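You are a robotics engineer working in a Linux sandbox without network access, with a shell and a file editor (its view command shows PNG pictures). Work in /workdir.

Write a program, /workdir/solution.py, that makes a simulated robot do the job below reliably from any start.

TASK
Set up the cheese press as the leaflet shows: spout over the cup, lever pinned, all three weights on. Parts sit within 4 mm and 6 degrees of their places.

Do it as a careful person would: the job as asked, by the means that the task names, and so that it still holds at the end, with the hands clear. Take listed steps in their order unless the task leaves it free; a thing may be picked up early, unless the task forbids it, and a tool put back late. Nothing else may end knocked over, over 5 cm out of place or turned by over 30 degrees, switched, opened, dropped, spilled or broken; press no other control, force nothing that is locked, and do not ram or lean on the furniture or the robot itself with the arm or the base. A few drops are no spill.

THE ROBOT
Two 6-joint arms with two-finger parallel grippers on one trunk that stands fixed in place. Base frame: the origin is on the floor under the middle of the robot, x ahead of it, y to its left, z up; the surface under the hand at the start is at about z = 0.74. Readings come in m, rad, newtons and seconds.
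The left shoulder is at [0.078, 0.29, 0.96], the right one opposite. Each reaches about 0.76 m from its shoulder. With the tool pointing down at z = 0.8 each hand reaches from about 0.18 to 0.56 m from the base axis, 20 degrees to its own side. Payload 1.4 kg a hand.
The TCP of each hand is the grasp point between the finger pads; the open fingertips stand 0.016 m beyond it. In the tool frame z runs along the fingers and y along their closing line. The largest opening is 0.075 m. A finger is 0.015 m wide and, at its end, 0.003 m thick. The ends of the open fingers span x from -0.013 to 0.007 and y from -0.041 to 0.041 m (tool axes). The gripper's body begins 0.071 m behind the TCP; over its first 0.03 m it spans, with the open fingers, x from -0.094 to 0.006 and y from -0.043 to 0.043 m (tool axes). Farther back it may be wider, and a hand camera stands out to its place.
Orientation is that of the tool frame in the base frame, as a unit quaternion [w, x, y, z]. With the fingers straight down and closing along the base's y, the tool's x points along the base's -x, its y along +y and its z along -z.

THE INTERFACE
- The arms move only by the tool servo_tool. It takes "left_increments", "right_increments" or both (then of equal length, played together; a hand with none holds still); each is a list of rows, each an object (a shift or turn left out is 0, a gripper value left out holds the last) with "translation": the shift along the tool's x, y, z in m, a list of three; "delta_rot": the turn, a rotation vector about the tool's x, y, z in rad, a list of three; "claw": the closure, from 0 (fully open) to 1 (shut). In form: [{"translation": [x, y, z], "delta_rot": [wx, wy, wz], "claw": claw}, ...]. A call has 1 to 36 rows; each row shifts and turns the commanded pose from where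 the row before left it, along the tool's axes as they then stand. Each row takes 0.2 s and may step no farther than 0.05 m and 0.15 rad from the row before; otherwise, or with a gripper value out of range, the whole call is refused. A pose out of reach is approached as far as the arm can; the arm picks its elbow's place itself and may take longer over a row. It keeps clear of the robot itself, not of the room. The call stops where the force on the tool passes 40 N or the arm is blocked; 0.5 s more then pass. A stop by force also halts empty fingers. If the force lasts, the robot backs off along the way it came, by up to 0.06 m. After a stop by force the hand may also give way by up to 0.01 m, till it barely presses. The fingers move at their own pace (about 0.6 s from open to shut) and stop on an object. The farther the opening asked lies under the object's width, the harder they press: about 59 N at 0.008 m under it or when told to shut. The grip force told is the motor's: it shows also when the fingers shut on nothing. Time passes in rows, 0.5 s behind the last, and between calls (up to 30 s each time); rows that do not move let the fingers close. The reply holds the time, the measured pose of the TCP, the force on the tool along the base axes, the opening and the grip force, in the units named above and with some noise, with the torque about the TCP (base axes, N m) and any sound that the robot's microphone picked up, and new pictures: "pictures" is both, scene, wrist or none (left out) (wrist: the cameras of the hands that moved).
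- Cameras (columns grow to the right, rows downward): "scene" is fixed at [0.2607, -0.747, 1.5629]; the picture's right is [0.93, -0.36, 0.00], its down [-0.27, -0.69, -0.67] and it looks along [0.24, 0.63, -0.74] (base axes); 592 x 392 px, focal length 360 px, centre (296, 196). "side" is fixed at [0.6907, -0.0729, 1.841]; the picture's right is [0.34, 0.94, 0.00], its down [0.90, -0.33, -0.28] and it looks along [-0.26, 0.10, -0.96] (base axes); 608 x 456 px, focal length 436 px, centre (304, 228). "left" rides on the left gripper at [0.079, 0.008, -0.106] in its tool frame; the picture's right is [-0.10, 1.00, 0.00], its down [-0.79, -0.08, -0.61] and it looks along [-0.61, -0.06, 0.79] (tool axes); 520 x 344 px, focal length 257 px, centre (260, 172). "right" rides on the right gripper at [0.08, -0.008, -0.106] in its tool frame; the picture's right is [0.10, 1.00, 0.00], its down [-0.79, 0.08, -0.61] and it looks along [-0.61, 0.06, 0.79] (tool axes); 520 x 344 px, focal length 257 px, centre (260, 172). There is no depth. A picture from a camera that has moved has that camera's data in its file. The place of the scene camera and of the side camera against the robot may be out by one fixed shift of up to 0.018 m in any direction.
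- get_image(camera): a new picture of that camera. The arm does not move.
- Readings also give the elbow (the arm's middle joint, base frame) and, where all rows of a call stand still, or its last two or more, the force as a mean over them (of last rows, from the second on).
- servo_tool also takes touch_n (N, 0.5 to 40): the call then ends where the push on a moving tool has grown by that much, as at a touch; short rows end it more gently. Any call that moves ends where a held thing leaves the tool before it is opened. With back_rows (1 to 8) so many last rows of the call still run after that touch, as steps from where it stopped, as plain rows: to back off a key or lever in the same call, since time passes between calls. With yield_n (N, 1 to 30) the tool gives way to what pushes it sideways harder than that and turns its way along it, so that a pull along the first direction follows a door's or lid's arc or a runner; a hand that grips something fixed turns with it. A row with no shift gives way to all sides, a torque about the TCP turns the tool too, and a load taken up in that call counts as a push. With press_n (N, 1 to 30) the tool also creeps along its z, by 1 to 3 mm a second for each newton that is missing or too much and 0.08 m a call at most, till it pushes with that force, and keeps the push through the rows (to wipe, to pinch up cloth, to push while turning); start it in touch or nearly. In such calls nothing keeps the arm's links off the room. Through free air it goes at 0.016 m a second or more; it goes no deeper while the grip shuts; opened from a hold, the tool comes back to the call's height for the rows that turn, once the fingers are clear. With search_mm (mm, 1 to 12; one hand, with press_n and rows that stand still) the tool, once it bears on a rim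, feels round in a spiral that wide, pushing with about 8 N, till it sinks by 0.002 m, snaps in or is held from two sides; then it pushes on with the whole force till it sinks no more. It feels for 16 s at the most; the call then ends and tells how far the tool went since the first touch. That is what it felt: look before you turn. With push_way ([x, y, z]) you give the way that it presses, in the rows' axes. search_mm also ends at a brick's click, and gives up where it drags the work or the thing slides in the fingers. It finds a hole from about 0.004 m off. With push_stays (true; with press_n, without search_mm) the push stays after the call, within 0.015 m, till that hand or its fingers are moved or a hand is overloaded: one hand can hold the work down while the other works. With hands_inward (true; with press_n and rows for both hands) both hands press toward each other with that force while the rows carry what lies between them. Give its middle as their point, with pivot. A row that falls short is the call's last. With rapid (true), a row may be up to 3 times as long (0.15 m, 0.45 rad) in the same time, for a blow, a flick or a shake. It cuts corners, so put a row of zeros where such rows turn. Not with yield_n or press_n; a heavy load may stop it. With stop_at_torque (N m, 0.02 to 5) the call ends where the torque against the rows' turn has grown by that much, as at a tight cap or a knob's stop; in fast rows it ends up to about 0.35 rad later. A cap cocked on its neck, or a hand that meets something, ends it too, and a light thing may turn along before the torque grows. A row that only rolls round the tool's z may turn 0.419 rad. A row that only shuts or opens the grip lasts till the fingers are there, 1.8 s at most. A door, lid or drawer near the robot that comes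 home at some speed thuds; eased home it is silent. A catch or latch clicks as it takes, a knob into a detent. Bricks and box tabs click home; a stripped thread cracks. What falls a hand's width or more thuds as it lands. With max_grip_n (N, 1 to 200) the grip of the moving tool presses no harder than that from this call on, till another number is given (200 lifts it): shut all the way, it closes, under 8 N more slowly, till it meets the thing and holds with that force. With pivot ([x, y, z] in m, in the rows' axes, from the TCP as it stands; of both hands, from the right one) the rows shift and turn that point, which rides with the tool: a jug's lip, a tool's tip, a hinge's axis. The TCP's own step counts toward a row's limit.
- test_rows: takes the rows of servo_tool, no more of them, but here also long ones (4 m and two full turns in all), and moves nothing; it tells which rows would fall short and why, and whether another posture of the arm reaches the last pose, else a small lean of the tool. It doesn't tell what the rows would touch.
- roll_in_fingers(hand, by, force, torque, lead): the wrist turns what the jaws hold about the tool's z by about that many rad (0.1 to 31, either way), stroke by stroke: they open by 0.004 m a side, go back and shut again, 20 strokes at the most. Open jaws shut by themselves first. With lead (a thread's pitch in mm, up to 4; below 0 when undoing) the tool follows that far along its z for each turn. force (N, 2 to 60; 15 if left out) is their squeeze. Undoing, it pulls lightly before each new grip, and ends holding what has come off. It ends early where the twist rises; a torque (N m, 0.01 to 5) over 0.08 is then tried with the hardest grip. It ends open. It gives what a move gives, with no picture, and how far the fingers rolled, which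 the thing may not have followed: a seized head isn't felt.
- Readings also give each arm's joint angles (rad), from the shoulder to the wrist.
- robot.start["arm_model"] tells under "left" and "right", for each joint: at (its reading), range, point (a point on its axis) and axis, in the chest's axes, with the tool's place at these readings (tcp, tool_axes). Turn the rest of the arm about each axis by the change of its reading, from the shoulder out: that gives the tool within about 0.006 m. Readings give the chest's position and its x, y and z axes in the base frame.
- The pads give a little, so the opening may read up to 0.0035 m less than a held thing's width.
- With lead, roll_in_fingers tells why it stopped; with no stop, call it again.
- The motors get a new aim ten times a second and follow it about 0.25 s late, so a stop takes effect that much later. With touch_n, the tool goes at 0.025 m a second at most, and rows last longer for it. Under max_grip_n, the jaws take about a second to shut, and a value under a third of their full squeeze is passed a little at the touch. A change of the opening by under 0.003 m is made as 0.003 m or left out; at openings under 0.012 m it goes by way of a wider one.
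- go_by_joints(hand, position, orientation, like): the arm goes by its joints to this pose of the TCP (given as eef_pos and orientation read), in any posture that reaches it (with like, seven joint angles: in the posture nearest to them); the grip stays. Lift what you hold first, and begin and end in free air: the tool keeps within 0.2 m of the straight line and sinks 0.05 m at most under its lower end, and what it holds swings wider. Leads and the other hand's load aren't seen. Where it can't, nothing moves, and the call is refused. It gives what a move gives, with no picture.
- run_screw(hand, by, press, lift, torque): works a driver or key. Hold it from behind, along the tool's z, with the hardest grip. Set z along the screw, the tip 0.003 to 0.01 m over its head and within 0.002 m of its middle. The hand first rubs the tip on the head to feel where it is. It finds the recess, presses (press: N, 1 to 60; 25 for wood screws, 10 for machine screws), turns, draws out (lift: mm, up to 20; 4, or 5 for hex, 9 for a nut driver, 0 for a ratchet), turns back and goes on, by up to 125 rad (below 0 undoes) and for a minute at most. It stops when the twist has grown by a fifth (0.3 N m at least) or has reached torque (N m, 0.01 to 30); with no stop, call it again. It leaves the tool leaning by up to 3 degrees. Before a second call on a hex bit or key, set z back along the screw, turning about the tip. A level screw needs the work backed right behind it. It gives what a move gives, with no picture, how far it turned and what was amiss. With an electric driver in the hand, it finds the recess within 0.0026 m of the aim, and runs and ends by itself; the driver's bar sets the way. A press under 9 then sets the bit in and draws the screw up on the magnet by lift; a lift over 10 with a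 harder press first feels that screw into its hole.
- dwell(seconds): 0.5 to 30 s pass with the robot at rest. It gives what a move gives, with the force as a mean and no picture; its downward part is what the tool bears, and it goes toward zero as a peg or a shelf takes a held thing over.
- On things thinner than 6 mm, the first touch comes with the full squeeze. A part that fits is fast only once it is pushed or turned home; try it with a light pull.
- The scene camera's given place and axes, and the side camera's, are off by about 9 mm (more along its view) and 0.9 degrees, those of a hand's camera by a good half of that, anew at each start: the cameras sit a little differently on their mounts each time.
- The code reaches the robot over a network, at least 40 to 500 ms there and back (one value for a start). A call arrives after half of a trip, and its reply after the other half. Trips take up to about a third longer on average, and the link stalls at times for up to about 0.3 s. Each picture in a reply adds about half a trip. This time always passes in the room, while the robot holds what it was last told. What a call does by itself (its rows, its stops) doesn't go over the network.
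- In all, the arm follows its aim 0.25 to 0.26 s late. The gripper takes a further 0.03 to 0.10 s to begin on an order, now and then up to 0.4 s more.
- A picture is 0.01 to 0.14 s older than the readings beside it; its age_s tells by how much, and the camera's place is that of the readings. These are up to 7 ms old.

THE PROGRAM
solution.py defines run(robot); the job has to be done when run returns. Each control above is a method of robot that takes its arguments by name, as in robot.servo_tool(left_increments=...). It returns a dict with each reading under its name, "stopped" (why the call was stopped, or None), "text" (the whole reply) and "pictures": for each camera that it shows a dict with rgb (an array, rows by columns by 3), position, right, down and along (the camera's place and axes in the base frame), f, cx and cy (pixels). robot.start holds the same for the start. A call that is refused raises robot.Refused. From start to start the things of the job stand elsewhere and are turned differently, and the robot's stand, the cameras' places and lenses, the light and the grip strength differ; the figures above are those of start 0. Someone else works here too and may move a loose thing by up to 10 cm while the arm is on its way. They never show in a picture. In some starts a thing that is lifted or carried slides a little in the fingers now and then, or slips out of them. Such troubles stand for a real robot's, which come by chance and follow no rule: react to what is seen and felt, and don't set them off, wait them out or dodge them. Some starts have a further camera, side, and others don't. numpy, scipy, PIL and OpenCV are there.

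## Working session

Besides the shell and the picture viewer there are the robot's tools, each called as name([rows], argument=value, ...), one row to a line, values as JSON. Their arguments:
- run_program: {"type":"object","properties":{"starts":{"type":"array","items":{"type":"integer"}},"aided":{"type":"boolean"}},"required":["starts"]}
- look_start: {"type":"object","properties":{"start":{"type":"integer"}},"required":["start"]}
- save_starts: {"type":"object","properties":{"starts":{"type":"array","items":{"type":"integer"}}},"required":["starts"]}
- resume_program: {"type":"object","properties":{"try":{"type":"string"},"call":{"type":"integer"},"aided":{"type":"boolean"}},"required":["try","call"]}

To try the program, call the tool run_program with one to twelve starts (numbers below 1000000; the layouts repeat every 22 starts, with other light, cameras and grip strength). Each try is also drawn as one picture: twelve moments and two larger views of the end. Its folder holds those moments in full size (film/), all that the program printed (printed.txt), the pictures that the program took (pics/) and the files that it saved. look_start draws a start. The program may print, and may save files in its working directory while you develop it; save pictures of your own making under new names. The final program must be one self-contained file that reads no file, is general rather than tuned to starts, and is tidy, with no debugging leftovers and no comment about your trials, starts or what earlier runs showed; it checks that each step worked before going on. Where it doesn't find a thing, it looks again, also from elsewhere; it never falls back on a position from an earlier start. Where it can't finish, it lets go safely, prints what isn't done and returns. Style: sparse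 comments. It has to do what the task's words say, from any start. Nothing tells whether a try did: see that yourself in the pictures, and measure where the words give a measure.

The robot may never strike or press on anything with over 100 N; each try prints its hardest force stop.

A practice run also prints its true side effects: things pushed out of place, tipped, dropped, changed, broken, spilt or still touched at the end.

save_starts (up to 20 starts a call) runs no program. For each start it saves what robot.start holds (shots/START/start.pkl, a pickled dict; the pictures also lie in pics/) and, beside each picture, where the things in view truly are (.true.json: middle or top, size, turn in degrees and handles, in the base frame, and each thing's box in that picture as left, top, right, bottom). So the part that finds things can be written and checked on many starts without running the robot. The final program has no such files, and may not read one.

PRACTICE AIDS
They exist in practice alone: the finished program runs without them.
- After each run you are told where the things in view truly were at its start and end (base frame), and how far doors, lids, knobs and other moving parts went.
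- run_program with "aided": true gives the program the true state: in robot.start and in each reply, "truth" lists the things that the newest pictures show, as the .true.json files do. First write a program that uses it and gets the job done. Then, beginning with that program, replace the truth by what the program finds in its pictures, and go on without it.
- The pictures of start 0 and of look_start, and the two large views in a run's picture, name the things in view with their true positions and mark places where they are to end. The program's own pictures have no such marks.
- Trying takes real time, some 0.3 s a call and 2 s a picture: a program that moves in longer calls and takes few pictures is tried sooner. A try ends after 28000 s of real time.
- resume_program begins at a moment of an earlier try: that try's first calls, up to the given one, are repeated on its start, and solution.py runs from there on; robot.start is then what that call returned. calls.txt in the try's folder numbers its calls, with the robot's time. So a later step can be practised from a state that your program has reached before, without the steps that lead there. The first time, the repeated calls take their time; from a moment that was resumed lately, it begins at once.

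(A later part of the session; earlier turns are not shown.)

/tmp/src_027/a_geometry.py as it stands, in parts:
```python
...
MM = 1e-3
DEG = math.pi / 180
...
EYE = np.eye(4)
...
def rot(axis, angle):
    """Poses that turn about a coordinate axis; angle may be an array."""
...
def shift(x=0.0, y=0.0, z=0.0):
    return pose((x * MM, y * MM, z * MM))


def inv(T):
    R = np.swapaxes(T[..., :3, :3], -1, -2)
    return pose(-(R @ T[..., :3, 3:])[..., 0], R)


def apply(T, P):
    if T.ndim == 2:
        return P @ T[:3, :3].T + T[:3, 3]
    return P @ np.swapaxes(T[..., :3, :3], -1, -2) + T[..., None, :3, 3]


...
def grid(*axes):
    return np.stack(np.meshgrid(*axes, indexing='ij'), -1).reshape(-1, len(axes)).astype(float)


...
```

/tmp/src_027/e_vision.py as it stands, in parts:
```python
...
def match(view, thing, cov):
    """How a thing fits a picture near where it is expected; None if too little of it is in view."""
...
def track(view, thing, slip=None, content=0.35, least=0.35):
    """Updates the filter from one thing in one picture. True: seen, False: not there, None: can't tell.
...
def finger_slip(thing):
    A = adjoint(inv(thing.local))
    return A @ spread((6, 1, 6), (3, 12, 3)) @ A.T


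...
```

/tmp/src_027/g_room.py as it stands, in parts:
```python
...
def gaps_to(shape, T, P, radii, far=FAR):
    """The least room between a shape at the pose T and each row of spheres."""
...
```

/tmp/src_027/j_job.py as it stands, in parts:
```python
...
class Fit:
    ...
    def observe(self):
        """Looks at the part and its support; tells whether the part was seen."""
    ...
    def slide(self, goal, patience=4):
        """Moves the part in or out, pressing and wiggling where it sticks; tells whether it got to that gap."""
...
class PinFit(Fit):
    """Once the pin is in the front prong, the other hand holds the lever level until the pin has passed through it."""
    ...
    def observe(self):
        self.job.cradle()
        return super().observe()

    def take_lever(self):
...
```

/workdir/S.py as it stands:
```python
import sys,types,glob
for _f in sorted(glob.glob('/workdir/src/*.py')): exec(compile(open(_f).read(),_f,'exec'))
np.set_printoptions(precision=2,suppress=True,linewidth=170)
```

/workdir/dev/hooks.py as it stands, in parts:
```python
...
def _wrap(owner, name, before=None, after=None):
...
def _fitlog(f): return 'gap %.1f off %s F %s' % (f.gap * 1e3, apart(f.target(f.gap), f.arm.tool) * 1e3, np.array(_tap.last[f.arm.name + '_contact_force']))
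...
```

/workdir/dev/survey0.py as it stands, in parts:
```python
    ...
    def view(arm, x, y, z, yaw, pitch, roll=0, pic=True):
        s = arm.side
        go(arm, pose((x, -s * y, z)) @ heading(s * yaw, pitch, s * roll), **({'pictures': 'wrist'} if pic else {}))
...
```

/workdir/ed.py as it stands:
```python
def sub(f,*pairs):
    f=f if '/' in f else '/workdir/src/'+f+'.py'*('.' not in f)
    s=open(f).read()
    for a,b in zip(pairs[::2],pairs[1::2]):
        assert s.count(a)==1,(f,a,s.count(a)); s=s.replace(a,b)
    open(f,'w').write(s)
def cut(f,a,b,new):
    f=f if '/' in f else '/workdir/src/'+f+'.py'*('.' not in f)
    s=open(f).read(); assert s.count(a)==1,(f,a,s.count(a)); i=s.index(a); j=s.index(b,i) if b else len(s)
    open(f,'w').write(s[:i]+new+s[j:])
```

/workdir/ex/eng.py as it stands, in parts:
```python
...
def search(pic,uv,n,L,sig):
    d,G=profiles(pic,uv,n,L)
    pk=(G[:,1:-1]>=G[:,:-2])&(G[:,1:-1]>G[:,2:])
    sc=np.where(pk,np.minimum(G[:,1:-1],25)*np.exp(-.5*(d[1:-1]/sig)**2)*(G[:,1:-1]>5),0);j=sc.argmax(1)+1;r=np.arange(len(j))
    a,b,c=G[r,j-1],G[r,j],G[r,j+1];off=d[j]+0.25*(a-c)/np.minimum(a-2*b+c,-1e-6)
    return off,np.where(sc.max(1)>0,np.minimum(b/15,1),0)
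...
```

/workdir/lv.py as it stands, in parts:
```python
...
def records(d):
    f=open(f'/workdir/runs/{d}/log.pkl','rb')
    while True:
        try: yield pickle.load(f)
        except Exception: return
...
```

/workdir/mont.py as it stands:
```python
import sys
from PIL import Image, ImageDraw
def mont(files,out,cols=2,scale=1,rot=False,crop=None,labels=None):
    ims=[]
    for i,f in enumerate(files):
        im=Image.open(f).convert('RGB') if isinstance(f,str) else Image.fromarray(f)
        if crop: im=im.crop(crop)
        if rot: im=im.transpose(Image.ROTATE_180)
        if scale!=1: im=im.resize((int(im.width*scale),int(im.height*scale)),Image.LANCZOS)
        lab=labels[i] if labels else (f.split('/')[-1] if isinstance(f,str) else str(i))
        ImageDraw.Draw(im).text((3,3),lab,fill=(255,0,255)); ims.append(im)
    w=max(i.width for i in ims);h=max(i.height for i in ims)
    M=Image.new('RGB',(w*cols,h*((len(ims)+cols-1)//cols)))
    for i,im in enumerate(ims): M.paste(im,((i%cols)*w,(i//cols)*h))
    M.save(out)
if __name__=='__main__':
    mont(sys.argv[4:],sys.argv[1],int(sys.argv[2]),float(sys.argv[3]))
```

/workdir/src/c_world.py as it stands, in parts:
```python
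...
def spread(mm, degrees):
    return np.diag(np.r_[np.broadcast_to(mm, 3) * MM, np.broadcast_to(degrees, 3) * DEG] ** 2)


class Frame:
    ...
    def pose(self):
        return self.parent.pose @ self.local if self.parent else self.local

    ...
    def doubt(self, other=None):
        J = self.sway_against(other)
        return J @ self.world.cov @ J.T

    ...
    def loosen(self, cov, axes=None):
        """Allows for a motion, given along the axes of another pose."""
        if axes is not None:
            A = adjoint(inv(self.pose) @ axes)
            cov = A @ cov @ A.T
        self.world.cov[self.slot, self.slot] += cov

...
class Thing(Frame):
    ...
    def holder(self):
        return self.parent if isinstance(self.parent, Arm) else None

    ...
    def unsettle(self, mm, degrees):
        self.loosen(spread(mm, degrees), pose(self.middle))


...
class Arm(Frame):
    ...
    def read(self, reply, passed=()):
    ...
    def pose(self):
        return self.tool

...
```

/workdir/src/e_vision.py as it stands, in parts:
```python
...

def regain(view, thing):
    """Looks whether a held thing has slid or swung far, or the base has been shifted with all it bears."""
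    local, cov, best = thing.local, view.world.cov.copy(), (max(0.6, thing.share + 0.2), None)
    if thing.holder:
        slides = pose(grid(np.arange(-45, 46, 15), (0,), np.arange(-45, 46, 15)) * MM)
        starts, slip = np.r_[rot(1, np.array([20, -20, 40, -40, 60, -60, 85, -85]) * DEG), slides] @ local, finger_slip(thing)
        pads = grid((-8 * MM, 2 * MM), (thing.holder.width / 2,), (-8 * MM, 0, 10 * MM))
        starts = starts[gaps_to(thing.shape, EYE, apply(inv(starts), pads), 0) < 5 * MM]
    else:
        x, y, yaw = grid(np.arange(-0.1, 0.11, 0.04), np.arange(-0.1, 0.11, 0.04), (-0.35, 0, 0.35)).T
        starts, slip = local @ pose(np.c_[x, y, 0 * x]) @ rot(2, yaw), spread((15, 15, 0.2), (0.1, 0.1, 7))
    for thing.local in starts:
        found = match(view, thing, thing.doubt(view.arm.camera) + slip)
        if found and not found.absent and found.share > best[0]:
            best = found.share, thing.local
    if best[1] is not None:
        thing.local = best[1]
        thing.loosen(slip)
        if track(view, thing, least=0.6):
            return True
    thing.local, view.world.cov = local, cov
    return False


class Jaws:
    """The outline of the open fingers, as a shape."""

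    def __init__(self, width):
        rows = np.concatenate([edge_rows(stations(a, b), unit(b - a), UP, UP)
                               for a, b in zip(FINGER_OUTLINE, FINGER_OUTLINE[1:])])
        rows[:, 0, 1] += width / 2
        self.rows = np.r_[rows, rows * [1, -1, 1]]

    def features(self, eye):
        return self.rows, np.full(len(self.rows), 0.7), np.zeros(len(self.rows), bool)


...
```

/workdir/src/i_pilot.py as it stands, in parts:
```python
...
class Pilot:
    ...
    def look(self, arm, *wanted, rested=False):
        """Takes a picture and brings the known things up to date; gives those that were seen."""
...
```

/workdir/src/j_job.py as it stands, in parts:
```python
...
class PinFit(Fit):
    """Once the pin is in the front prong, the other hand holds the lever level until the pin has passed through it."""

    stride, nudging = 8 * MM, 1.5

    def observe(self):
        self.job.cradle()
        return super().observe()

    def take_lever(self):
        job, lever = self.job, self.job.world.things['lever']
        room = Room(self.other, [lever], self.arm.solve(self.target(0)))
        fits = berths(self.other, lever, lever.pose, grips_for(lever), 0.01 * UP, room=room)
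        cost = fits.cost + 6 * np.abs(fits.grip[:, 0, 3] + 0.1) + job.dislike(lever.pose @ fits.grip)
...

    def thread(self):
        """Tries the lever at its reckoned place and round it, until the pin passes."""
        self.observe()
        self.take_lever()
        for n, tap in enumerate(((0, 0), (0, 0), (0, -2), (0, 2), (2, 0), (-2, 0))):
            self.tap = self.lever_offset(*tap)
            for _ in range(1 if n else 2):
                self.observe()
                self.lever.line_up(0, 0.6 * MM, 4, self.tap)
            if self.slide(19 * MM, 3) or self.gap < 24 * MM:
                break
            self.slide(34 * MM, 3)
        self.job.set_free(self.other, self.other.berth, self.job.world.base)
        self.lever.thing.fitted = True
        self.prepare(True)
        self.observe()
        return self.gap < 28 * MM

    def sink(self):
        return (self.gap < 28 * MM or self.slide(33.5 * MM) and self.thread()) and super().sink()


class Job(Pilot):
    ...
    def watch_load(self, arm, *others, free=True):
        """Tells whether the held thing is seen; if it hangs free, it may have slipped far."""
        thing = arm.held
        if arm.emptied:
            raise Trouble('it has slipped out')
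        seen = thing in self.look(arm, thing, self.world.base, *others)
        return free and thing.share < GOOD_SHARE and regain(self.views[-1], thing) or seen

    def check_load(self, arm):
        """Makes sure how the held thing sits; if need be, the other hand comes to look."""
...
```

```bash
cd /workdir && cat > t_pingap.py <<'E'
from lv import *
import re
for d in sys.argv[1:]:
    L=open(f'runs/{d}/log.txt').read().split('\n')
    calls=[(int(l.split()[0]),L[i-1]) for i,l in enumerate(L) if ' THREAD' in l]
    looks={r[0]:r[3]['things'] for r in records(d) if r[1]=='look'}
    for c,prev in calls:
        before=max(k for k in looks if k<=c); out=[]
        for k in [before]+[k for k in sorted(looks) if k>c][:3]:
            T=looks[k]
            if 'pin' in T and 'base' in T:
                m=apply(inv(T['base']@shift(-90,-8,187))@T['pin'],np.array([0,.033,0]))*1e3-(0,33,0)
                b=apply(inv(looks[before]['base'])@T['base'],np.array([-.09,0,.187]))*1e3-(-90,0,187)
                out.append('gap %.1f (%.1f %.1f) base %.1f'%(-m[1],m[0],m[2],b[1]))
        print(d,c,re.search(r'gap (\S+)',prev).group(1) if 'gap' in prev else '?',' | '.join(out[1:]))
E
export OMP_NUM_THREADS=1; python t_pingap.py $(ls -d runs/019* runs/02[0-8]* | while read d; do [ -f $d/log.pkl ] && basename $d; done)
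```

```text
019_start135 346 32.1 gap 32.2 (-0.7 0.4) base 0.0 | gap 32.2 (-0.7 0.6) base 0.3 | gap 32.2 (-0.7 0.6) base 0.2
019_start137 326 33.0 gap 33.0 (-0.6 -1.0) base 0.0 | gap 32.9 (-0.6 -0.5) base 0.1 | gap 32.9 (-0.6 -0.5) base 0.1
019_start137 433 35.9 gap 35.9 (-0.8 0.1) base 0.0 | gap 36.0 (-0.9 0.1) base 0.1 | gap 36.0 (-0.9 0.1) base 0.2
019_start137 551 32.9 gap 33.4 (-0.3 -1.1) base 0.1 | gap 33.5 (-0.3 -0.8) base 0.1 | gap 33.5 (-0.3 -0.8) base 0.2
019_start137 657 33.9 gap 33.9 (-0.5 0.7) base 0.0 | gap 34.0 (-0.5 1.0) base 0.0 | gap 34.1 (-0.5 0.9) base 0.2
019_start137 810 33.8 gap 33.9 (0.4 0.4) base -0.0 | gap 34.0 (0.3 0.6) base 0.3 | gap 34.0 (0.3 0.6) base 0.3
019_start137 921 35.1 gap 35.1 (0.4 0.2) base -0.0 | gap 35.1 (0.4 0.2) base 0.0 | gap 35.1 (0.4 0.2) base 0.0
019_start142 372 34.9 gap 34.9 (0.1 0.9) base -0.0 | gap 35.1 (0.1 1.5) base 0.1 | gap 35.0 (0.1 1.5) base 0.0
019_start143 335 32.3 gap 33.0 (0.3 0.1) base 0.1 | gap 33.0 (0.3 0.1) base 0.2 | gap 33.0 (0.3 0.2) base 0.3
019_start144 351 31.4 gap 31.4 (-1.0 0.3) base 0.0 | gap 31.3 (-0.9 0.5) base 0.1 | gap 31.3 (-0.9 0.5) base 0.1
019_start147 534 32.0 gap 31.9 (0.4 -0.6) base 0.0 | gap 32.0 (0.4 -0.4) base 0.2 | gap 32.0 (0.4 -0.4) base 0.2
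019_start152 325 31.7 gap 31.6 (-0.8 -0.2) base 0.0 | gap 31.8 (-0.8 0.2) base 0.3 | gap 31.8 (-0.8 0.1) base 0.2
019_start163 351 32.4 gap 32.6 (0.5 0.7) base 0.0 | gap 32.7 (0.5 0.5) base 0.1 | gap 32.7 (0.5 0.5) base 0.5
019_start170 539 32.3 gap 32.2 (0.2 0.4) base 0.0 | gap 32.4 (-0.0 0.5) base 0.1 | gap 32.5 (-0.0 0.5) base 0.1
020_start176 328 31.9 gap 31.7 (0.4 -0.1) base -0.0 | gap 31.9 (0.4 -0.1) base 0.1 | gap 31.9 (0.4 -0.1) base 0.1
020_start177 321 32.3 gap 32.4 (-0.1 -0.4) base 0.0 | gap 32.6 (-0.2 -0.6) base 0.1 | gap 32.6 (-0.2 -0.6) base 0.0
020_start178 336 32.3 gap 32.2 (-0.5 -0.8) base -0.0 | gap 32.3 (-0.5 -1.0) base -0.0 | gap 32.3 (-0.5 -1.0) base -0.0
020_start179 316 31.5 gap 31.5 (0.4 -0.7) base 0.0 | gap 31.6 (0.4 -0.6) base 0.1 | gap 31.6 (0.4 -0.6) base 0.0
020_start180 411 32.8 gap 32.4 (0.3 1.6) base -0.1 | gap 32.5 (0.2 1.8) base -0.1 | gap 32.5 (0.2 1.8) base -0.2
020_start181 318 33.5 gap 33.4 (-0.3 -0.6) base -0.0 | gap 33.5 (-0.3 -0.2) base 0.2 | gap 33.5 (-0.3 -0.2) base 0.2
020_start181 376 35.4 gap 35.4 (-0.2 0.1) base -0.0 | gap 35.4 (-0.2 0.0) base 0.1 | gap 35.4 (-0.2 0.0) base 0.1
020_start182 430 31.9 gap 32.1 (-0.2 -0.7) base -0.0 | gap 32.2 (-0.2 -0.5) base 0.0 | gap 32.2 (-0.2 -0.5) base 0.0
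020_start183 335 32.9 gap 33.0 (0.3 0.2) base 0.0 | gap 33.0 (0.1 0.4) base 0.0 | gap 33.0 (0.1 0.4) base -0.0
020_start184 359 32.3 gap 32.2 (0.4 0.5) base 0.0 | gap 32.3 (0.3 0.7) base -0.0 | gap 32.3 (0.3 0.7) base -0.0
020_start185 383 35.8 gap 35.7 (0.1 -1.0) base 0.0 | gap 35.9 (0.1 -0.6) base 0.1 | gap 35.9 (0.1 -0.6) base 0.4
022_start186 372 33.4 gap 33.5 (-0.7 0.2) base 0.0 | gap 33.6 (-0.7 0.5) base 0.1 | gap 33.6 (-0.7 0.6) base 0.0
022_start187 325 32.7 gap 32.9 (0.5 -0.1) base 0.0 | gap 32.8 (0.5 -0.1) base 0.1 | gap 32.8 (0.5 -0.1) base 0.1
022_start188 376 31.4 gap 31.5 (-0.1 -0.4) base 0.1 | gap 31.6 (-0.1 -0.1) base 0.1 | gap 31.6 (-0.0 -0.4) base 0.1
022_start190 402 31.9 gap 31.5 (0.5 0.7) base -0.0 | gap 31.4 (0.5 0.5) base 0.3 | gap 31.4 (0.5 0.5) base 0.4
022_start191 379 31.4 gap 31.5 (-0.1 -0.8) base 0.0 | gap 31.5 (-0.2 -0.8) base 0.1 | gap 31.5 (-0.2 -0.8) base 0.1
022_start192 379 32.5 gap 32.2 (-0.3 -0.4) base -0.0 | gap 32.2 (-0.3 -0.4) base -0.0 | gap 32.1 (-0.3 -0.4) base -0.1
022_start193 392 32.1 gap 32.2 (-0.5 -0.9) base 0.0 | gap 32.3 (-0.6 -0.7) base 0.2 | gap 32.3 (-0.6 -0.7) base 0.2
022_start194 425 34.6 gap 35.0 (-0.9 0.2) base 0.1 | gap 35.0 (-1.0 0.3) base 0.1 | gap 35.0 (-1.0 0.5) base 0.1
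022_start195 350 33.9 gap 34.3 (0.1 0.1) base 0.0 | gap 34.4 (0.1 0.2) base 0.3 | gap 34.4 (0.1 0.2) base 0.3
023_start209 330 31.4 gap 31.4 (-0.5 -0.5) base 0.1 | gap 31.5 (-0.5 -0.5) base 0.2 | gap 31.5 (-0.5 -0.5) base 0.2
023_start210 344 31.8 gap 31.8 (0.2 -0.5) base 0.1 | gap 31.9 (0.2 -0.7) base 0.1 | gap 31.8 (0.2 -0.5) base 0.1
023_start211 495 34.0 gap 34.3 (0.3 -0.5) base 0.1 | gap 33.7 (0.2 0.9) base 0.3 | gap 33.7 (0.2 0.9) base 0.3
023_start212 370 32.2 gap 31.9 (-0.1 -0.8) base -0.1 | gap 32.2 (-0.3 -0.7) base 0.0 | gap 32.2 (-0.3 -0.7) base -0.0
023_start213 399 33.3 gap 33.1 (0.2 -0.6) base 0.1 | gap 33.2 (0.1 -0.6) base 0.1 | gap 33.2 (0.1 -0.6) base 0.1
023_start214 476 32.4 gap 32.2 (0.4 0.5) base 0.0 | gap 32.7 (0.4 0.5) base -0.0 | gap 32.7 (0.4 0.5) base 0.0
023_start215 384 36.0 gap 36.0 (-0.8 -0.9) base 0.0 | gap 36.1 (-0.9 -1.0) base 0.1 | gap 36.1 (-0.9 -1.0) base 0.2
023_start216 406 34.2 gap 34.0 (0.1 0.7) base 0.0 | gap 33.8 (0.1 0.6) base 0.1 | gap 33.7 (0.1 0.8) base -0.0
023_start217 369 33.5 gap 33.6 (-0.5 0.4) base -0.0 | gap 33.4 (-0.5 0.2) base 0.0 | gap 33.5 (-0.5 0.2) base 0.2
023_start218 346 32.3 gap 32.3 (-1.0 -0.1) base 0.0 | gap 32.2 (-1.0 -0.2) base 0.1 | gap 32.2 (-1.0 -0.2) base 0.1
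024_start219 365 33.4 gap 33.4 (-0.3 -1.0) base 0.0 | gap 33.4 (-0.3 -0.8) base 0.1 | gap 33.4 (-0.3 -0.8) base 0.1
024_start220 326 31.5 gap 31.7 (0.2 -1.1) base 0.0 | gap 31.9 (0.2 -0.9) base 0.2 | gap 31.9 (0.2 -0.9) base 0.2
024_start221 346 31.6 gap 31.7 (-0.5 0.2) base 0.1 | gap 31.8 (-0.6 -0.1) base 0.2 | gap 31.8 (-0.6 -0.1) base 0.1
024_start223 323 34.2 gap 34.5 (0.2 0.1) base 0.1 | gap 34.7 (0.2 0.0) base 0.2 | gap 34.7 (0.2 0.0) base 0.1
024_start224 404 32.1 gap 32.0 (-0.3 -0.8) base -0.0 | gap 32.3 (-0.3 -0.5) base 0.0 | gap 32.3 (-0.3 -0.5) base -0.0
024_start225 333 33.3 gap 33.4 (0.2 0.6) base 0.0 | gap 33.4 (0.2 0.5) base 0.1 | gap 33.4 (0.2 0.5) base 0.1
024_start226 358 34.0 gap 33.8 (0.5 0.1) base -0.0 | gap 34.1 (0.3 -0.3) base 0.0 | gap 34.1 (0.3 -0.3) base -0.1
024_start227 366 33.7 gap 33.8 (0.1 0.4) base 0.0 | gap 33.6 (0.1 0.3) base 0.0 | gap 33.6 (0.1 0.3) base 0.0
024_start228 328 35.7 gap 35.5 (-0.7 -1.1) base -0.0 | gap 35.5 (-0.7 -1.0) base 0.2 | gap 35.5 (-0.8 -1.0) base 0.2
026_start222 520 33.7 gap 33.3 (0.5 -0.5) base -0.0 | gap 33.3 (0.5 -0.9) base -0.1 | gap 33.3 (0.5 -0.9) base -0.1
026_start224 489 32.1 gap 32.0 (0.4 -0.4) base -0.0 | gap 32.2 (0.5 -0.2) base 0.1 | gap 32.1 (0.5 -0.2) base -0.1
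028_start233 587 32.9 gap 32.8 (0.5 -0.5) base 0.0 | gap 33.0 (0.5 -0.4) base 0.1 | gap 33.0 (0.5 -0.4) base 0.1
```

```bash
cd /workdir && cat /tmp/ax1.txt /tmp/ax2.txt | grep -v '^#' | awk '$12>=0.07' | sort; cat build.py; cat ed.py
```

```text
016_start130 189 post spot s 6.0 share 0.77 -> 0.84 gain 0.07  0.26s
017_start113 245 plunger own s 10.0 share 0.83 -> 0.89 gain 0.07  0.25s
018_start133 158 post own s 10.0 share 0.62 -> 0.70 gain 0.08  0.32s
018_start133 162 post own s 10.0 share 0.60 -> 0.69 gain 0.09  0.31s
019_start144 406 spindle own s 10.0 share 0.63 -> 0.70 gain 0.07  0.33s
020_start176 396 spindle spot s 10.0 share 0.74 -> 0.81 gain 0.07  0.24s
020_start177 179 post spot s 6.0 share 0.61 -> 0.69 gain 0.08  0.30s
020_start179 169 post spot s 6.0 share 0.65 -> 0.72 gain 0.07  0.31s
020_start180 162 post own s 38.0 share 0.43 -> 0.79 gain 0.36  0.29s
020_start180 171 post own s 38.0 share 0.23 -> 0.52 gain 0.28  0.29s
020_start185 281 plunger own s 6.0 share 0.71 -> 0.77 gain 0.07  0.32s
022_start187 176 post spot s 6.0 share 0.73 -> 0.82 gain 0.10  0.29s
022_start187 387 spindle spot s 10.0 share 0.72 -> 0.80 gain 0.08  0.27s
023_start211 305 post spot s 18.0 share 0.77 -> 0.91 gain 0.14  0.08s
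023_start216 479 spindle spot s 6.0 share 0.67 -> 0.74 gain 0.07  0.24s
026_start222 587 spindle own s 26.0 share 0.46 -> 0.67 gain 0.21  0.30s
026_start224 230 post own s 10.0 share 0.79 -> 0.90 gain 0.11  0.33s
028_start233 343 post own s 18.0 share 0.73 -> 0.89 gain 0.16  0.29s
028_start233 345 post own s 26.0 share 0.64 -> 0.80 gain 0.16  0.30s
028_start233 352 post own s 30.0 share 0.63 -> 0.87 gain 0.24  0.31s
028_start233 366 post own s 26.0 share 0.67 -> 0.87 gain 0.20  0.31s
028_start233 373 post own s 18.0 share 0.63 -> 0.84 gain 0.21  0.29s
028_start233 394 post own s 14.0 share 0.76 -> 0.92 gain 0.15  0.30s
028_start233 396 post own s 18.0 share 0.69 -> 0.81 gain 0.12  0.31s
028_start233 400 post own s 14.0 share 0.71 -> 0.84 gain 0.13  0.31s
"""build.py [final | NAME]: concatenates src/*.py (+ dev/hooks.py + dev/NAME.py) into solution.py"""
import sys,glob
def source(): return ''.join(open(f).read() for f in sorted(glob.glob('/workdir/src/*.py')))
if __name__=='__main__':
    s=source()
    if sys.argv[1]!='final':
        s+='\n\n'+open('/workdir/dev/hooks.py').read()
        for n in sys.argv[1:]:
            if '=' in n: s+='\n'+n+'\n'
            elif n!='dev': s+='\n\n'+open(f'/workdir/dev/{n}.py').read()
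    compile(s,'solution.py','exec')
    open('/workdir/solution.py','w').write(s.rstrip()+'\n')
    print(len(s.splitlines()),'lines')
def sub(f,*pairs):
    f=f if '/' in f else '/workdir/src/'+f+'.py'*('.' not in f)
    s=open(f).read()
    for a,b in zip(pairs[::2],pairs[1::2]):
        assert s.count(a)==1,(f,a,s.count(a)); s=s.replace(a,b)
    open(f,'w').write(s)
def cut(f,a,b,new):
    f=f if '/' in f else '/workdir/src/'+f+'.py'*('.' not in f)
    s=open(f).read(); assert s.count(a)==1,(f,a,s.count(a)); i=s.index(a); j=s.index(b,i) if b else len(s)
    open(f,'w').write(s[:i]+new+s[j:])
```

```bash
cd /workdir && python - <<'E'
from ed import *
cut('e_vision','def regain(view, thing):','class Jaws:','''def rematch(view, thing, starts, slip, least):
    """Moves a thing to the best of some other poses, if one fits a picture well enough; tells whether one did."""
    local, cov, best = thing.local, view.world.cov.copy(), (max(0.6, least), None)
    for thing.local in starts:
        found = match(view, thing, thing.doubt(view.arm.camera) + slip)
        if found and not found.absent and found.share > best[0]:
            best = found.share, thing.local
    if best[1] is not None:
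        thing.local = best[1]
        thing.loosen(slip)
        if track(view, thing, least=0.6):
            return True
    thing.local, view.world.cov = local, cov
    return False


def follow_slide(view, thing):
    """Looks whether a tall thing has slid down along itself, which leaves most of its edges where they were."""
    starts = thing.local @ pose(np.outer(np.arange(6, 40, 4) * MM, -Z))
    return rematch(view, thing, starts, spread((0.7, 0.7, 2.5), 0.5), thing.share + 0.1)


def regain(view, thing):
    """Looks whether a held thing has slid or swung far, or the base has been shifted with all it bears."""
    local = thing.local
    if thing.holder:
        slides = pose(grid(np.arange(-45, 46, 15), (0,), np.arange(-45, 46, 15)) * MM)
        starts, slip = np.r_[rot(1, np.array([20, -20, 40, -40, 60, -60, 85, -85]) * DEG), slides] @ local, finger_slip(thing)
        pads = grid((-8 * MM, 2 * MM), (thing.holder.width / 2,), (-8 * MM, 0, 10 * MM))
        starts = starts[gaps_to(thing.shape, EYE, apply(inv(starts), pads), 0) < 5 * MM]
    else:
        x, y, yaw = grid(np.arange(-0.1, 0.11, 0.04), np.arange(-0.1, 0.11, 0.04), (-0.35, 0, 0.35)).T
        starts, slip = local @ pose(np.c_[x, y, 0 * x]) @ rot(2, yaw), spread((15, 15, 0.2), (0.1, 0.1, 7))
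    return rematch(view, thing, starts, slip, thing.share + 0.2)


''')
sub('j_job','''        seen = thing in self.look(arm, thing, self.world.base, *others)
''','''        seen = thing in self.look(arm, thing, self.world.base, *others)
        if free and seen and thing.kind in ('post', 'plunger', 'spindle'):
            follow_slide(self.views[-1], thing)
''',
'''    stride, nudging = 8 * MM, 1.5

''','''    stride, nudging, misses = 8 * MM, 1.5, 0

    def target(self, gap, offset=EYE):
        """After a miss, the tip is aimed a little beside the reckoned place of the hole."""
        beside = rot(1, 2.1 * self.misses)[:3, 0] * 1.2 * MM * (self.misses > 0 and gap > 30 * MM)
        return super().target(gap, pose(beside) @ offset)

''',
'''    def thread(self):
        """Tries the lever at its reckoned place and round it, until the pin passes."""
        self.observe()
        self.take_lever()
''','''    def dip(self):
        """Sets the tip into the front prong, and looks whether it went in rather than pushed the press along."""
        if self.slide(33.5 * MM):
            self.support.unsettle((1, 1, 0), (0, 0, 0.4))
            self.observe()
        entered = self.gap < 37.5 * MM
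        self.misses = 0 if entered else self.misses + 1
        return entered

    def thread(self):
        """Tries the lever at its reckoned place and round it, until the pin passes."""
        self.take_lever()
''',
'''self.slide(33.5 * MM) and self.thread()) and''','''self.dip() and self.thread()) and''')
E
sed -n 1,253p src/c_world.py
```

```text
# ----------------------------- one Kalman filter over both arms and all things

def spread(mm, degrees):
    return np.diag(np.r_[np.broadcast_to(mm, 3) * MM, np.broadcast_to(degrees, 3) * DEG] ** 2)


class Frame:
    """A pose that rides on a parent frame; six states hold its error."""

    def __init__(self, world, local, cov, parent=None):
        self.world, self.local, self.parent = world, local, parent
        self.slot = world.reserve(cov)
        world.frames.append(self)

    @property
    def pose(self):
        return self.parent.pose @ self.local if self.parent else self.local

    def sway(self):
        """Twist of this frame for each state of the filter."""
        J = adjoint(inv(self.local)) @ self.parent.sway() if self.parent else np.zeros((6, len(self.world.cov)))
        J[:, self.slot] += np.eye(6)
        return J

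    def sway_against(self, other):
        return self.sway() - adjoint(inv(self.pose) @ other.pose) @ other.sway() if other else self.sway()

    def doubt(self, other=None):
        J = self.sway_against(other)
        return J @ self.world.cov @ J.T

    def correct(self, step):
        self.local = self.local @ nudge(step[self.slot])

    def remap(self, J):
        F = np.eye(J.shape[1])
        F[self.slot] = J
        self.world.cov = F @ self.world.cov @ F.T

    def loosen(self, cov, axes=None):
        """Allows for a motion, given along the axes of another pose."""
        if axes is not None:
            A = adjoint(inv(self.pose) @ axes)
            cov = A @ cov @ A.T
        self.world.cov[self.slot, self.slot] += cov

    def attach(self, parent):
        self.remap(self.sway_against(parent))
        self.local, self.parent = inv(parent.pose) @ self.pose if parent else self.pose, parent

    def reset(self, local, cov, parent=None):
        self.world.cov[self.slot] = self.world.cov[:, self.slot] = 0
        self.world.cov[self.slot, self.slot] = cov
        self.local, self.parent = local, parent


class Thing(Frame):
    def __init__(self, world, name, kind):
        super().__init__(world, EYE, spread(1, 1))
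        self.name, self.kind, self.shape = name, kind, SHAPES[kind]
        self.known = self.fitted = self.awkward = False
        self.share, self.votes, self.origin = None, 0.0, None
        self.turns = rot(1 if kind == 'pin' else 2, np.linspace(0, 2 * math.pi, SYMMETRY.get(kind, 1), endpoint=False))

    @property
    def middle(self):
        return apply(self.pose, self.shape.middle)

    @property
    def holder(self):
        return self.parent if isinstance(self.parent, Arm) else None

    @property
    def reversed(self):
        """Whether the pictures speak for its lying end for end."""
        return self.votes < -8

    def unsettle(self, mm, degrees):
        self.loosen(spread(mm, degrees), pose(self.middle))


LINK_MASSES = [(1, (0, 0, 0.13), 1.3), (2, (0.12, 0, 0.055), 1.0), (3, (0.02, 0, -0.05), 0.85), (6, (-0.04, 0, -0.1), 0.6)]
PLAYING, PLAY = [0, 4], np.array([0.14, 0.09]) * DEG
STIFFNESS = np.array([80, 80, 80, 10, 10, 10])
FRICTION, TURNABOUT = np.array([2, 7, 3.5, 4, 6, 3]) * 1e-3, 0.003
DRIFT = spread(0.85, 0.14)


class Arm(Frame):
    """The true tool frame: joint offsets, backlash, sag, a shifted and leaning foot, and a drifting rest."""

    def __init__(self, world, name, start):
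        super().__init__(world, EYE, DRIFT)
        self.name, self.side = name, 1 if name == 'right' else -1
        self.play, self.drag, self.held, self.q = np.zeros(2), np.zeros(6), None, None
        frames = chain(self.side, np.delete(start[name + '_joint angles'], 2))
        self.foot, self.rest = pose(frames[0][:3, 3]), self.torques(frames)
        self.errors = np.r_[np.zeros(6), PLAY * 0.75, 0.8e-3, 0.4e-3, 4e-3, 0, 0, 0, 0, -0.5 * DEG, 0]
        L = np.diag(np.r_[np.array([0.5, 0.6, 0.9, 3.8, 2.2, 3.8]) * DEG, PLAY / 3, 0.4e-3, 1.2e-3, 3e-3,
                          [6 * MM] * 3, 0.3 * DEG, 0.5 * DEG, 0])
        L[11:14, :6] = -frames[6][:3, :3] @ jacobian(self.side, frames)[:3] @ L[:6, :6]
        self.error_slot = world.reserve(L @ L.T)
        self.read(start)
        self.command, self.lead, self.barred = self.reading, np.zeros(6), []
        self.leeway = 0.042  # how far the hand should be from its reading at the most
        self.home = joints_for(self.side, pose((0.29, -0.44 * self.side, 1.03)) @ heading(0, 10))
        picture = start['pictures'][name]
        axes = Rotation.from_matrix(np.c_[picture['right'], picture['down'], picture['along']]).as_matrix()
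        mount = inv(chain(self.side, self.q)[6]) @ pose(picture['position'], axes)
        self.camera = Frame(world, mount, spread((3.5, 3.5, 6.5), 0.35), self)
        self.lens = picture['f'], np.array([picture['cx'], picture['cy']]) - 0.5, np.array(picture['rgb'].shape[1::-1])
        logs = np.log(cv2.blur(picture['rgb'], (7, 7))[::4, ::4].reshape(-1, 3) + 4.0)
        green = logs[:, 1] - np.maximum(logs[:, 0], logs[:, 2] + 0.1)
        self.table = np.median(logs[green > np.percentile(green, 85)], 0).astype(np.float32)

    def read(self, reply, passed=()):
        q = np.delete(reply[self.name + '_joint angles'], 2)
        frames = chain(self.side, q)
        w, x, y, z = reply[self.name + '_orientation']
        told = pose(reply[self.name + '_eef_pos'], Rotation.from_quat([x, y, z, w]).as_matrix())
        trust = np.array([3.5] * 3 + [0.7] * 3)
        J = jacobian(self.side, frames) * trust[:, None]
        q = q + np.linalg.solve(J.T @ J + np.eye(6), J.T @ (trust * twist_of(inv(frames[6]) @ told)))
        for step in np.diff(passed, axis=0):
            self.drag = np.clip(self.drag + step / FRICTION, -1, 1)
        if self.q is not None:
            self.travel([np.where(np.abs(p - q) > 0.012, p, np.nan) for p in passed] + [q])
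        self.q, self.width = q, reply[self.name + '_width']
        self.reading = chain(self.side, q)[6]
        self.refresh()

    def travel(self, path):
        last, length = self.q, 0.0
        for q in path:
            q = np.where(np.isnan(q), last, q)
            self.play = np.clip(self.play - (q - last)[PLAYING] / PLAY, -1, 1)
            last, length = q, length + norm(q - last)
        keep = math.exp(-length / 1.5)
        self.local = nudge(keep * twist_of(self.local))
        self.world.cov[self.slot] *= keep
        self.world.cov[:, self.slot] *= keep
        self.loosen((1 - keep ** 2) * DRIFT + spread(0.12, 0.03))

    def load(self, frames):
        """The torques that bear the held thing."""
        if not self.held:
            return np.zeros(6)
        return twisting(self.side, frames, 9.81 * MASS[self.held.kind] * UP, apply(self.held.local, self.held.shape.centre))

    def torques(self, frames):
        """Gravity's torque on the three joints that bear most of it."""
        own = sum(twisting(self.side, frames, -9.81 * mass * UP, at, link) for link, at, mass in LINK_MASSES)
        return (own - self.load(frames))[1:4]

    def aim(self, q, force=np.zeros(3), point=np.zeros(3)):
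        """The poses to command so that the soft joints come to the postures q, bear the load and push with a force."""
        frames, drags = chain(self.side, q), [self.drag]
        for step in np.diff(np.vstack([self.q, q]), axis=0):
            drags.append(np.clip(drags[-1] + step / TURNABOUT, -1, 1))
        torques = self.load(frames) + twisting(self.side, frames, force, point)
        return chain(self.side, q + torques / STIFFNESS + FRICTION * np.reshape(drags[1:], q.shape))[6]

    def refresh(self):
        self.gains = np.eye(6, 11)
        self.gains[PLAYING, [6, 7]] = self.play
        self.gains[[1, 2, 3], [8, 9, 10]] = self.torques(chain(self.side, self.q)) - self.rest
        self.offset = self.gains @ self.errors[:11]
        self.lean = self.foot @ nudge(self.errors[11:]) @ inv(self.foot)
        self.links = self.frames(self.q)
        self.tool = self.links[6] @ self.local

    def frames(self, q):
        return [self.lean @ T for T in chain(self.side, q + self.offset)]

    def solve(self, T):
        """Joint readings at which the tool truly stands at T."""
        return joints_for(self.side, inv(self.lean) @ T @ inv(self.local)) - self.offset

    @property
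    def emptied(self):
        return self.width < max(self.gripped - 6 * MM, self.gripped / 2)

    @property
    def parked(self):
        return np.abs(self.q - self.home).max() < 0.1

    @property
    def pose(self):
        return self.tool

    def sway(self):
        J = super().sway()
        J[:, self.error_slot] = np.c_[jacobian(self.side, self.links) @ self.gains, adjoint(inv(self.tool) @ self.foot)]
        return J

    def correct(self, step):
        super().correct(step)
        self.errors = self.errors + step[self.error_slot]
        self.refresh()


MASS = {'cup': 0.02, 'pan': 0.08, 'mold': 0.14, 'follower': 0.05, 'post': 0.09, 'bar': 0.09, 'plunger': 0.02,
        'lever': 0.05, 'pin': 0.04, 'spindle': 0.04, 'weight': 0.2}
SYMMETRY = {'cup': 24, 'mold': 24, 'follower': 24, 'post': 2, 'bar': 2, 'plunger': 2, 'pin': 6, 'spindle': 24, 'weight': 24}
NAMES = ['base', 'leaflet', 'bar', 'mold', 'pan', 'follower', 'lever', 'rack', 'post', 'cup', 'weight 1', 'weight 2',
         'weight 3', 'plunger', 'spindle', 'pin']  # in the order of searching: what a thing may be mistaken for comes first


class World:
    def __init__(self, start):
        self.cov, self.frames = np.zeros((0, 0)), []
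        self.left, self.right = self.arms = [Arm(self, name, start) for name in ('left', 'right')]
        self.things = {name: Thing(self, name, name.split()[0]) for name in NAMES}
        self.base = self.things['base']
        self.random, self.top = np.random.default_rng(0), None

    def reserve(self, cov):
        n = len(self.cov)
        self.cov = np.pad(self.cov, (0, len(cov)))
        self.cov[n:, n:] = cov
        return slice(n, len(self.cov))

    def known(self):
        return [thing for thing in self.things.values() if thing.known]

    def other(self, arm):
        return self.left if arm is self.right else self.right

    def learn(self, frame, other, information, gradient):
        """Takes in a measurement of the frame's twist against another frame, or against the room."""
        def relative():
            return inv(other.pose) @ frame.pose if other else frame.pose

        before, total = relative(), np.zeros(len(self.cov))
        for _ in range(4):
            J = frame.sway_against(other)
            across = self.cov @ J.T
            gain = across @ np.linalg.inv(np.eye(6) + information @ J @ across)
            step = gain @ (gradient - information @ (twist_of(inv(before) @ relative()) - J @ total)) - total
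            total += step
            for each in self.frames:
                each.correct(step)
            if np.abs(step).max() < 0.004:
                break
        self.cov = self.cov - gain @ information @ across.T
        self.cov = (self.cov + self.cov.T) / 2

    def assume(self, frame, other, T, cov):
        """Takes in that the frame stands at the pose T, as nearly as cov says in its own axes."""
        information = np.linalg.inv(cov)
        self.learn(frame, other, information, information @ twist_of(inv(frame.pose) @ T))
```

```bash
cd /workdir && python - <<'E'
from ed import *
sub('j_job',''' * 1.2 * MM * (self.misses > 0 and gap > 30 * MM)''',''' * 1.2 * MM * bool(self.misses)''',
'''        entered = self.gap < 37.5 * MM
        self.misses = 0 if entered else self.misses + 1
        return entered
''','''        missed = self.gap > 37.5 * MM
        self.misses += missed
        return not missed
''')
E
cat >> dev/hooks.py <<'E'
_wrap(PinFit, 'dip', after=lambda r, f: '  DIP %s %s' % (r, _fitlog(f)))
_wrap(_g, 'follow_slide', after=lambda r, v, t: '  SLID %s %.2f' % (t.name, t.share) if r else None)
E
cat > dev/inject.py <<'E'
_t = PinFit.target
PinFit.target = lambda f, gap, offset=EYE: _t(f, gap, shift(BIAS[0] * (gap > 0.030), 0, BIAS[1] * (gap > 0.030)) @ offset)
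E
python build.py dev inject UPTO=9 LIMIT=2500 "BIAS=(2.7,0)"; grep -n "STEP pin" runs/028_start233/log.txt; sed -n 543,545p runs/028_start233/calls.txt
```

```text
2975 lines
708: 543 1282.1 STEP pin
543 1283.6 s get_image
544 1291.8 s servo_tool
545 1299.8 s servo_tool
```

resume_program(try="028_start233", call=543)

```text
start 233: the program ran to its end; ended at 1284 s after 0 calls; force stops 0; side effects: none; picture: runs/029_start233/film.png
truly, at the start (base frame, m): cheese press base middle [0.605, -0.01, 0.844], turned -90.0 degrees; whey cup middle [0.573, 0.202, 0.757], turned -26.0 degrees; drip pan middle [0.492, 0.368, 0.75], turned 158.0 degrees; curd mold middle [0.718, 0.38, 0.77], turned 125.0 degrees; follower middle [0.413, -0.177, 0.757], turned -150.0 degrees; guide post middle [0.686, -0.452, 0.831], turned 61.0 degrees; cross bar middle [0.53, -0.306, 0.749], turned -90.0 degrees; plunger middle [0.77, -0.028, 0.78], turned 29.0 degrees; press lever middle [0.585, -0.369, 0.75], turned -92.0 degrees; pivot pin middle [0.422, -0.035, 0.749], turned 99.0 degrees; weight spindle middle [0.756, -0.223, 0.78], turned 85.0 degrees; iron weight middle [0.435, 0.114, 0.748], turned -35.0 degrees; iron weight middle [0.396, -0.364, 0.748], turned -84.0 degrees; iron weight middle [0.447, -0.5, 0.748], turned -146.0 degrees
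truly, at the end (base frame, m): cheese press base middle [0.604, 0.014, 0.844], turned -90.0 degrees; whey cup middle [0.524, 0.012, 0.763], turned 17.0 degrees; drip pan middle [0.615, 0.013, 0.798], turned -91.0 degrees; curd mold middle [0.636, 0.013, 0.822], turned 99.0 degrees; follower middle [0.637, 0.012, 0.847], turned -134.0 degrees; guide post middle [0.636, -0.077, 0.857], turned 90.0 degrees; cross bar middle [0.636, 0.014, 0.889], turned 90.0 degrees; plunger middle [0.636, 0.015, 0.904], turned 90.0 degrees; press lever middle [0.636, -0.044, 0.925], turned -90.0 degrees; pivot pin middle [0.422, -0.035, 0.749], turned 99.0 degrees; weight spindle middle [0.413, 0.038, 0.754], turned -118.0 degrees; iron weight middle [0.435, 0.114, 0.748], turned -35.0 degrees; iron weight middle [0.396, -0.364, 0.748], turned -84.0 degrees; iron weight middle [0.447, -0.5, 0.748], turned -146.0 degrees; leaflet middle [0.921, 0.038, 0.873], turned -87.0 degrees
Traceback (most recent call last):
  File "solution.py", line 2939, in run
    tap.n, job = min((_U(open(p, 'rb')).load() for p in ([RESUME] if RESUME else found)), key=lambda c: sum(norm(a.q - np.delete(robot.start[a.name + '_joint angles'], 2)) for a in c[1].world.arms))
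                 ~~~^^^^^^^^^^^^^^^^^^^^^^^^^^^^^^^^^^^^^^^^^^^^^^^^^^^^^^^^^^^^^^^^^^^^^^^^^^^^^^^^^^^^^^^^^^^^^^^^^^^^^^^^^^^^^^^^^^^^^^^^^^^^^^^^^^^^^^^^^^^^^^^^^^^^^^^^^^^^^^^^^^^^^^^^^^^^^^^^^^
ValueError: min() iterable argument is empty
```

```bash
cd /workdir && ls runs | tail -3 && diff /tmp/src_027/j_job.py src/j_job.py; python build.py dev inject UPTO=9 LIMIT=2500 "BIAS=(2.7,0)" "RESUME='/workdir/runs/028_start233/ck_543_1282.10.pkl'" && tail -8 solution.py
```

```text
027_start238
028_start233
029_start233
200c200,205
<     stride, nudging = 8 * MM, 1.5
---
>     stride, nudging, misses = 8 * MM, 1.5, 0
> 
>     def target(self, gap, offset=EYE):
>         """After a miss, the tip is aimed a little beside the reckoned place of the hole."""
>         beside = rot(1, 2.1 * self.misses)[:3, 0] * 1.2 * MM * bool(self.misses)
>         return super().target(gap, pose(beside) @ offset)
225a231,239
>     def dip(self):
>         """Sets the tip into the front prong, and looks whether it went in rather than pushed the press along."""
>         if self.slide(33.5 * MM):
>             self.support.unsettle((1, 1, 0), (0, 0, 0.4))
>             self.observe()
>         missed = self.gap > 37.5 * MM
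>         self.misses += missed
>         return not missed
> 
228d241
<         self.observe()
245c258
<         return (self.gap < 28 * MM or self.slide(33.5 * MM) and self.thread()) and super().sink()
---
>         return (self.gap < 28 * MM or self.dip() and self.thread()) and super().sink()
350a364,365
>         if free and seen and thing.kind in ('post', 'plunger', 'spindle'):
>             follow_slide(self.views[-1], thing)
2977 lines

UPTO=9

LIMIT=2500

BIAS=(2.7,0)

RESUME='/workdir/runs/028_start233/ck_543_1282.10.pkl'
```

resume_program(try="028_start233", call=543)

```text
start 233: the program ran to its end; ended at 1472 s after 91 calls; force stops 0; side effects: none; picture: runs/030_start233/film.png
truly, at the start (base frame, m): cheese press base middle [0.605, -0.01, 0.844], turned -90.0 degrees; whey cup middle [0.573, 0.202, 0.757], turned -26.0 degrees; drip pan middle [0.492, 0.368, 0.75], turned 158.0 degrees; curd mold middle [0.718, 0.38, 0.77], turned 125.0 degrees; follower middle [0.413, -0.177, 0.757], turned -150.0 degrees; guide post middle [0.686, -0.452, 0.831], turned 61.0 degrees; cross bar middle [0.53, -0.306, 0.749], turned -90.0 degrees; plunger middle [0.77, -0.028, 0.78], turned 29.0 degrees; press lever middle [0.585, -0.369, 0.75], turned -92.0 degrees; pivot pin middle [0.422, -0.035, 0.749], turned 99.0 degrees; weight spindle middle [0.756, -0.223, 0.78], turned 85.0 degrees; iron weight middle [0.435, 0.114, 0.748], turned -35.0 degrees; iron weight middle [0.396, -0.364, 0.748], turned -84.0 degrees; iron weight middle [0.447, -0.5, 0.748], turned -146.0 degrees
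truly, at the end (base frame, m): cheese press base middle [0.604, 0.014, 0.844], turned -90.0 degrees; whey cup middle [0.524, 0.013, 0.763], turned 17.0 degrees; drip pan middle [0.615, 0.013, 0.798], turned -91.0 degrees; curd mold middle [0.636, 0.013, 0.822], turned 99.0 degrees; follower middle [0.637, 0.012, 0.847], turned -134.0 degrees; guide post middle [0.636, -0.077, 0.857], turned 90.0 degrees; cross bar middle [0.636, 0.014, 0.889], turned 90.0 degrees; plunger middle [0.636, 0.015, 0.904], turned 90.0 degrees; press lever middle [0.636, -0.042, 0.927], turned -90.0 degrees; pivot pin middle [0.628, 0.103, 0.927], turned -91.0 degrees; weight spindle middle [0.413, 0.038, 0.754], turned -118.0 degrees; iron weight middle [0.435, 0.114, 0.748], turned -35.0 degrees; iron weight middle [0.396, -0.364, 0.748], turned -84.0 degrees; iron weight middle [0.447, -0.5, 0.748], turned -146.0 degrees; leaflet middle [0.921, 0.038, 0.873], turned -87.0 degrees
```

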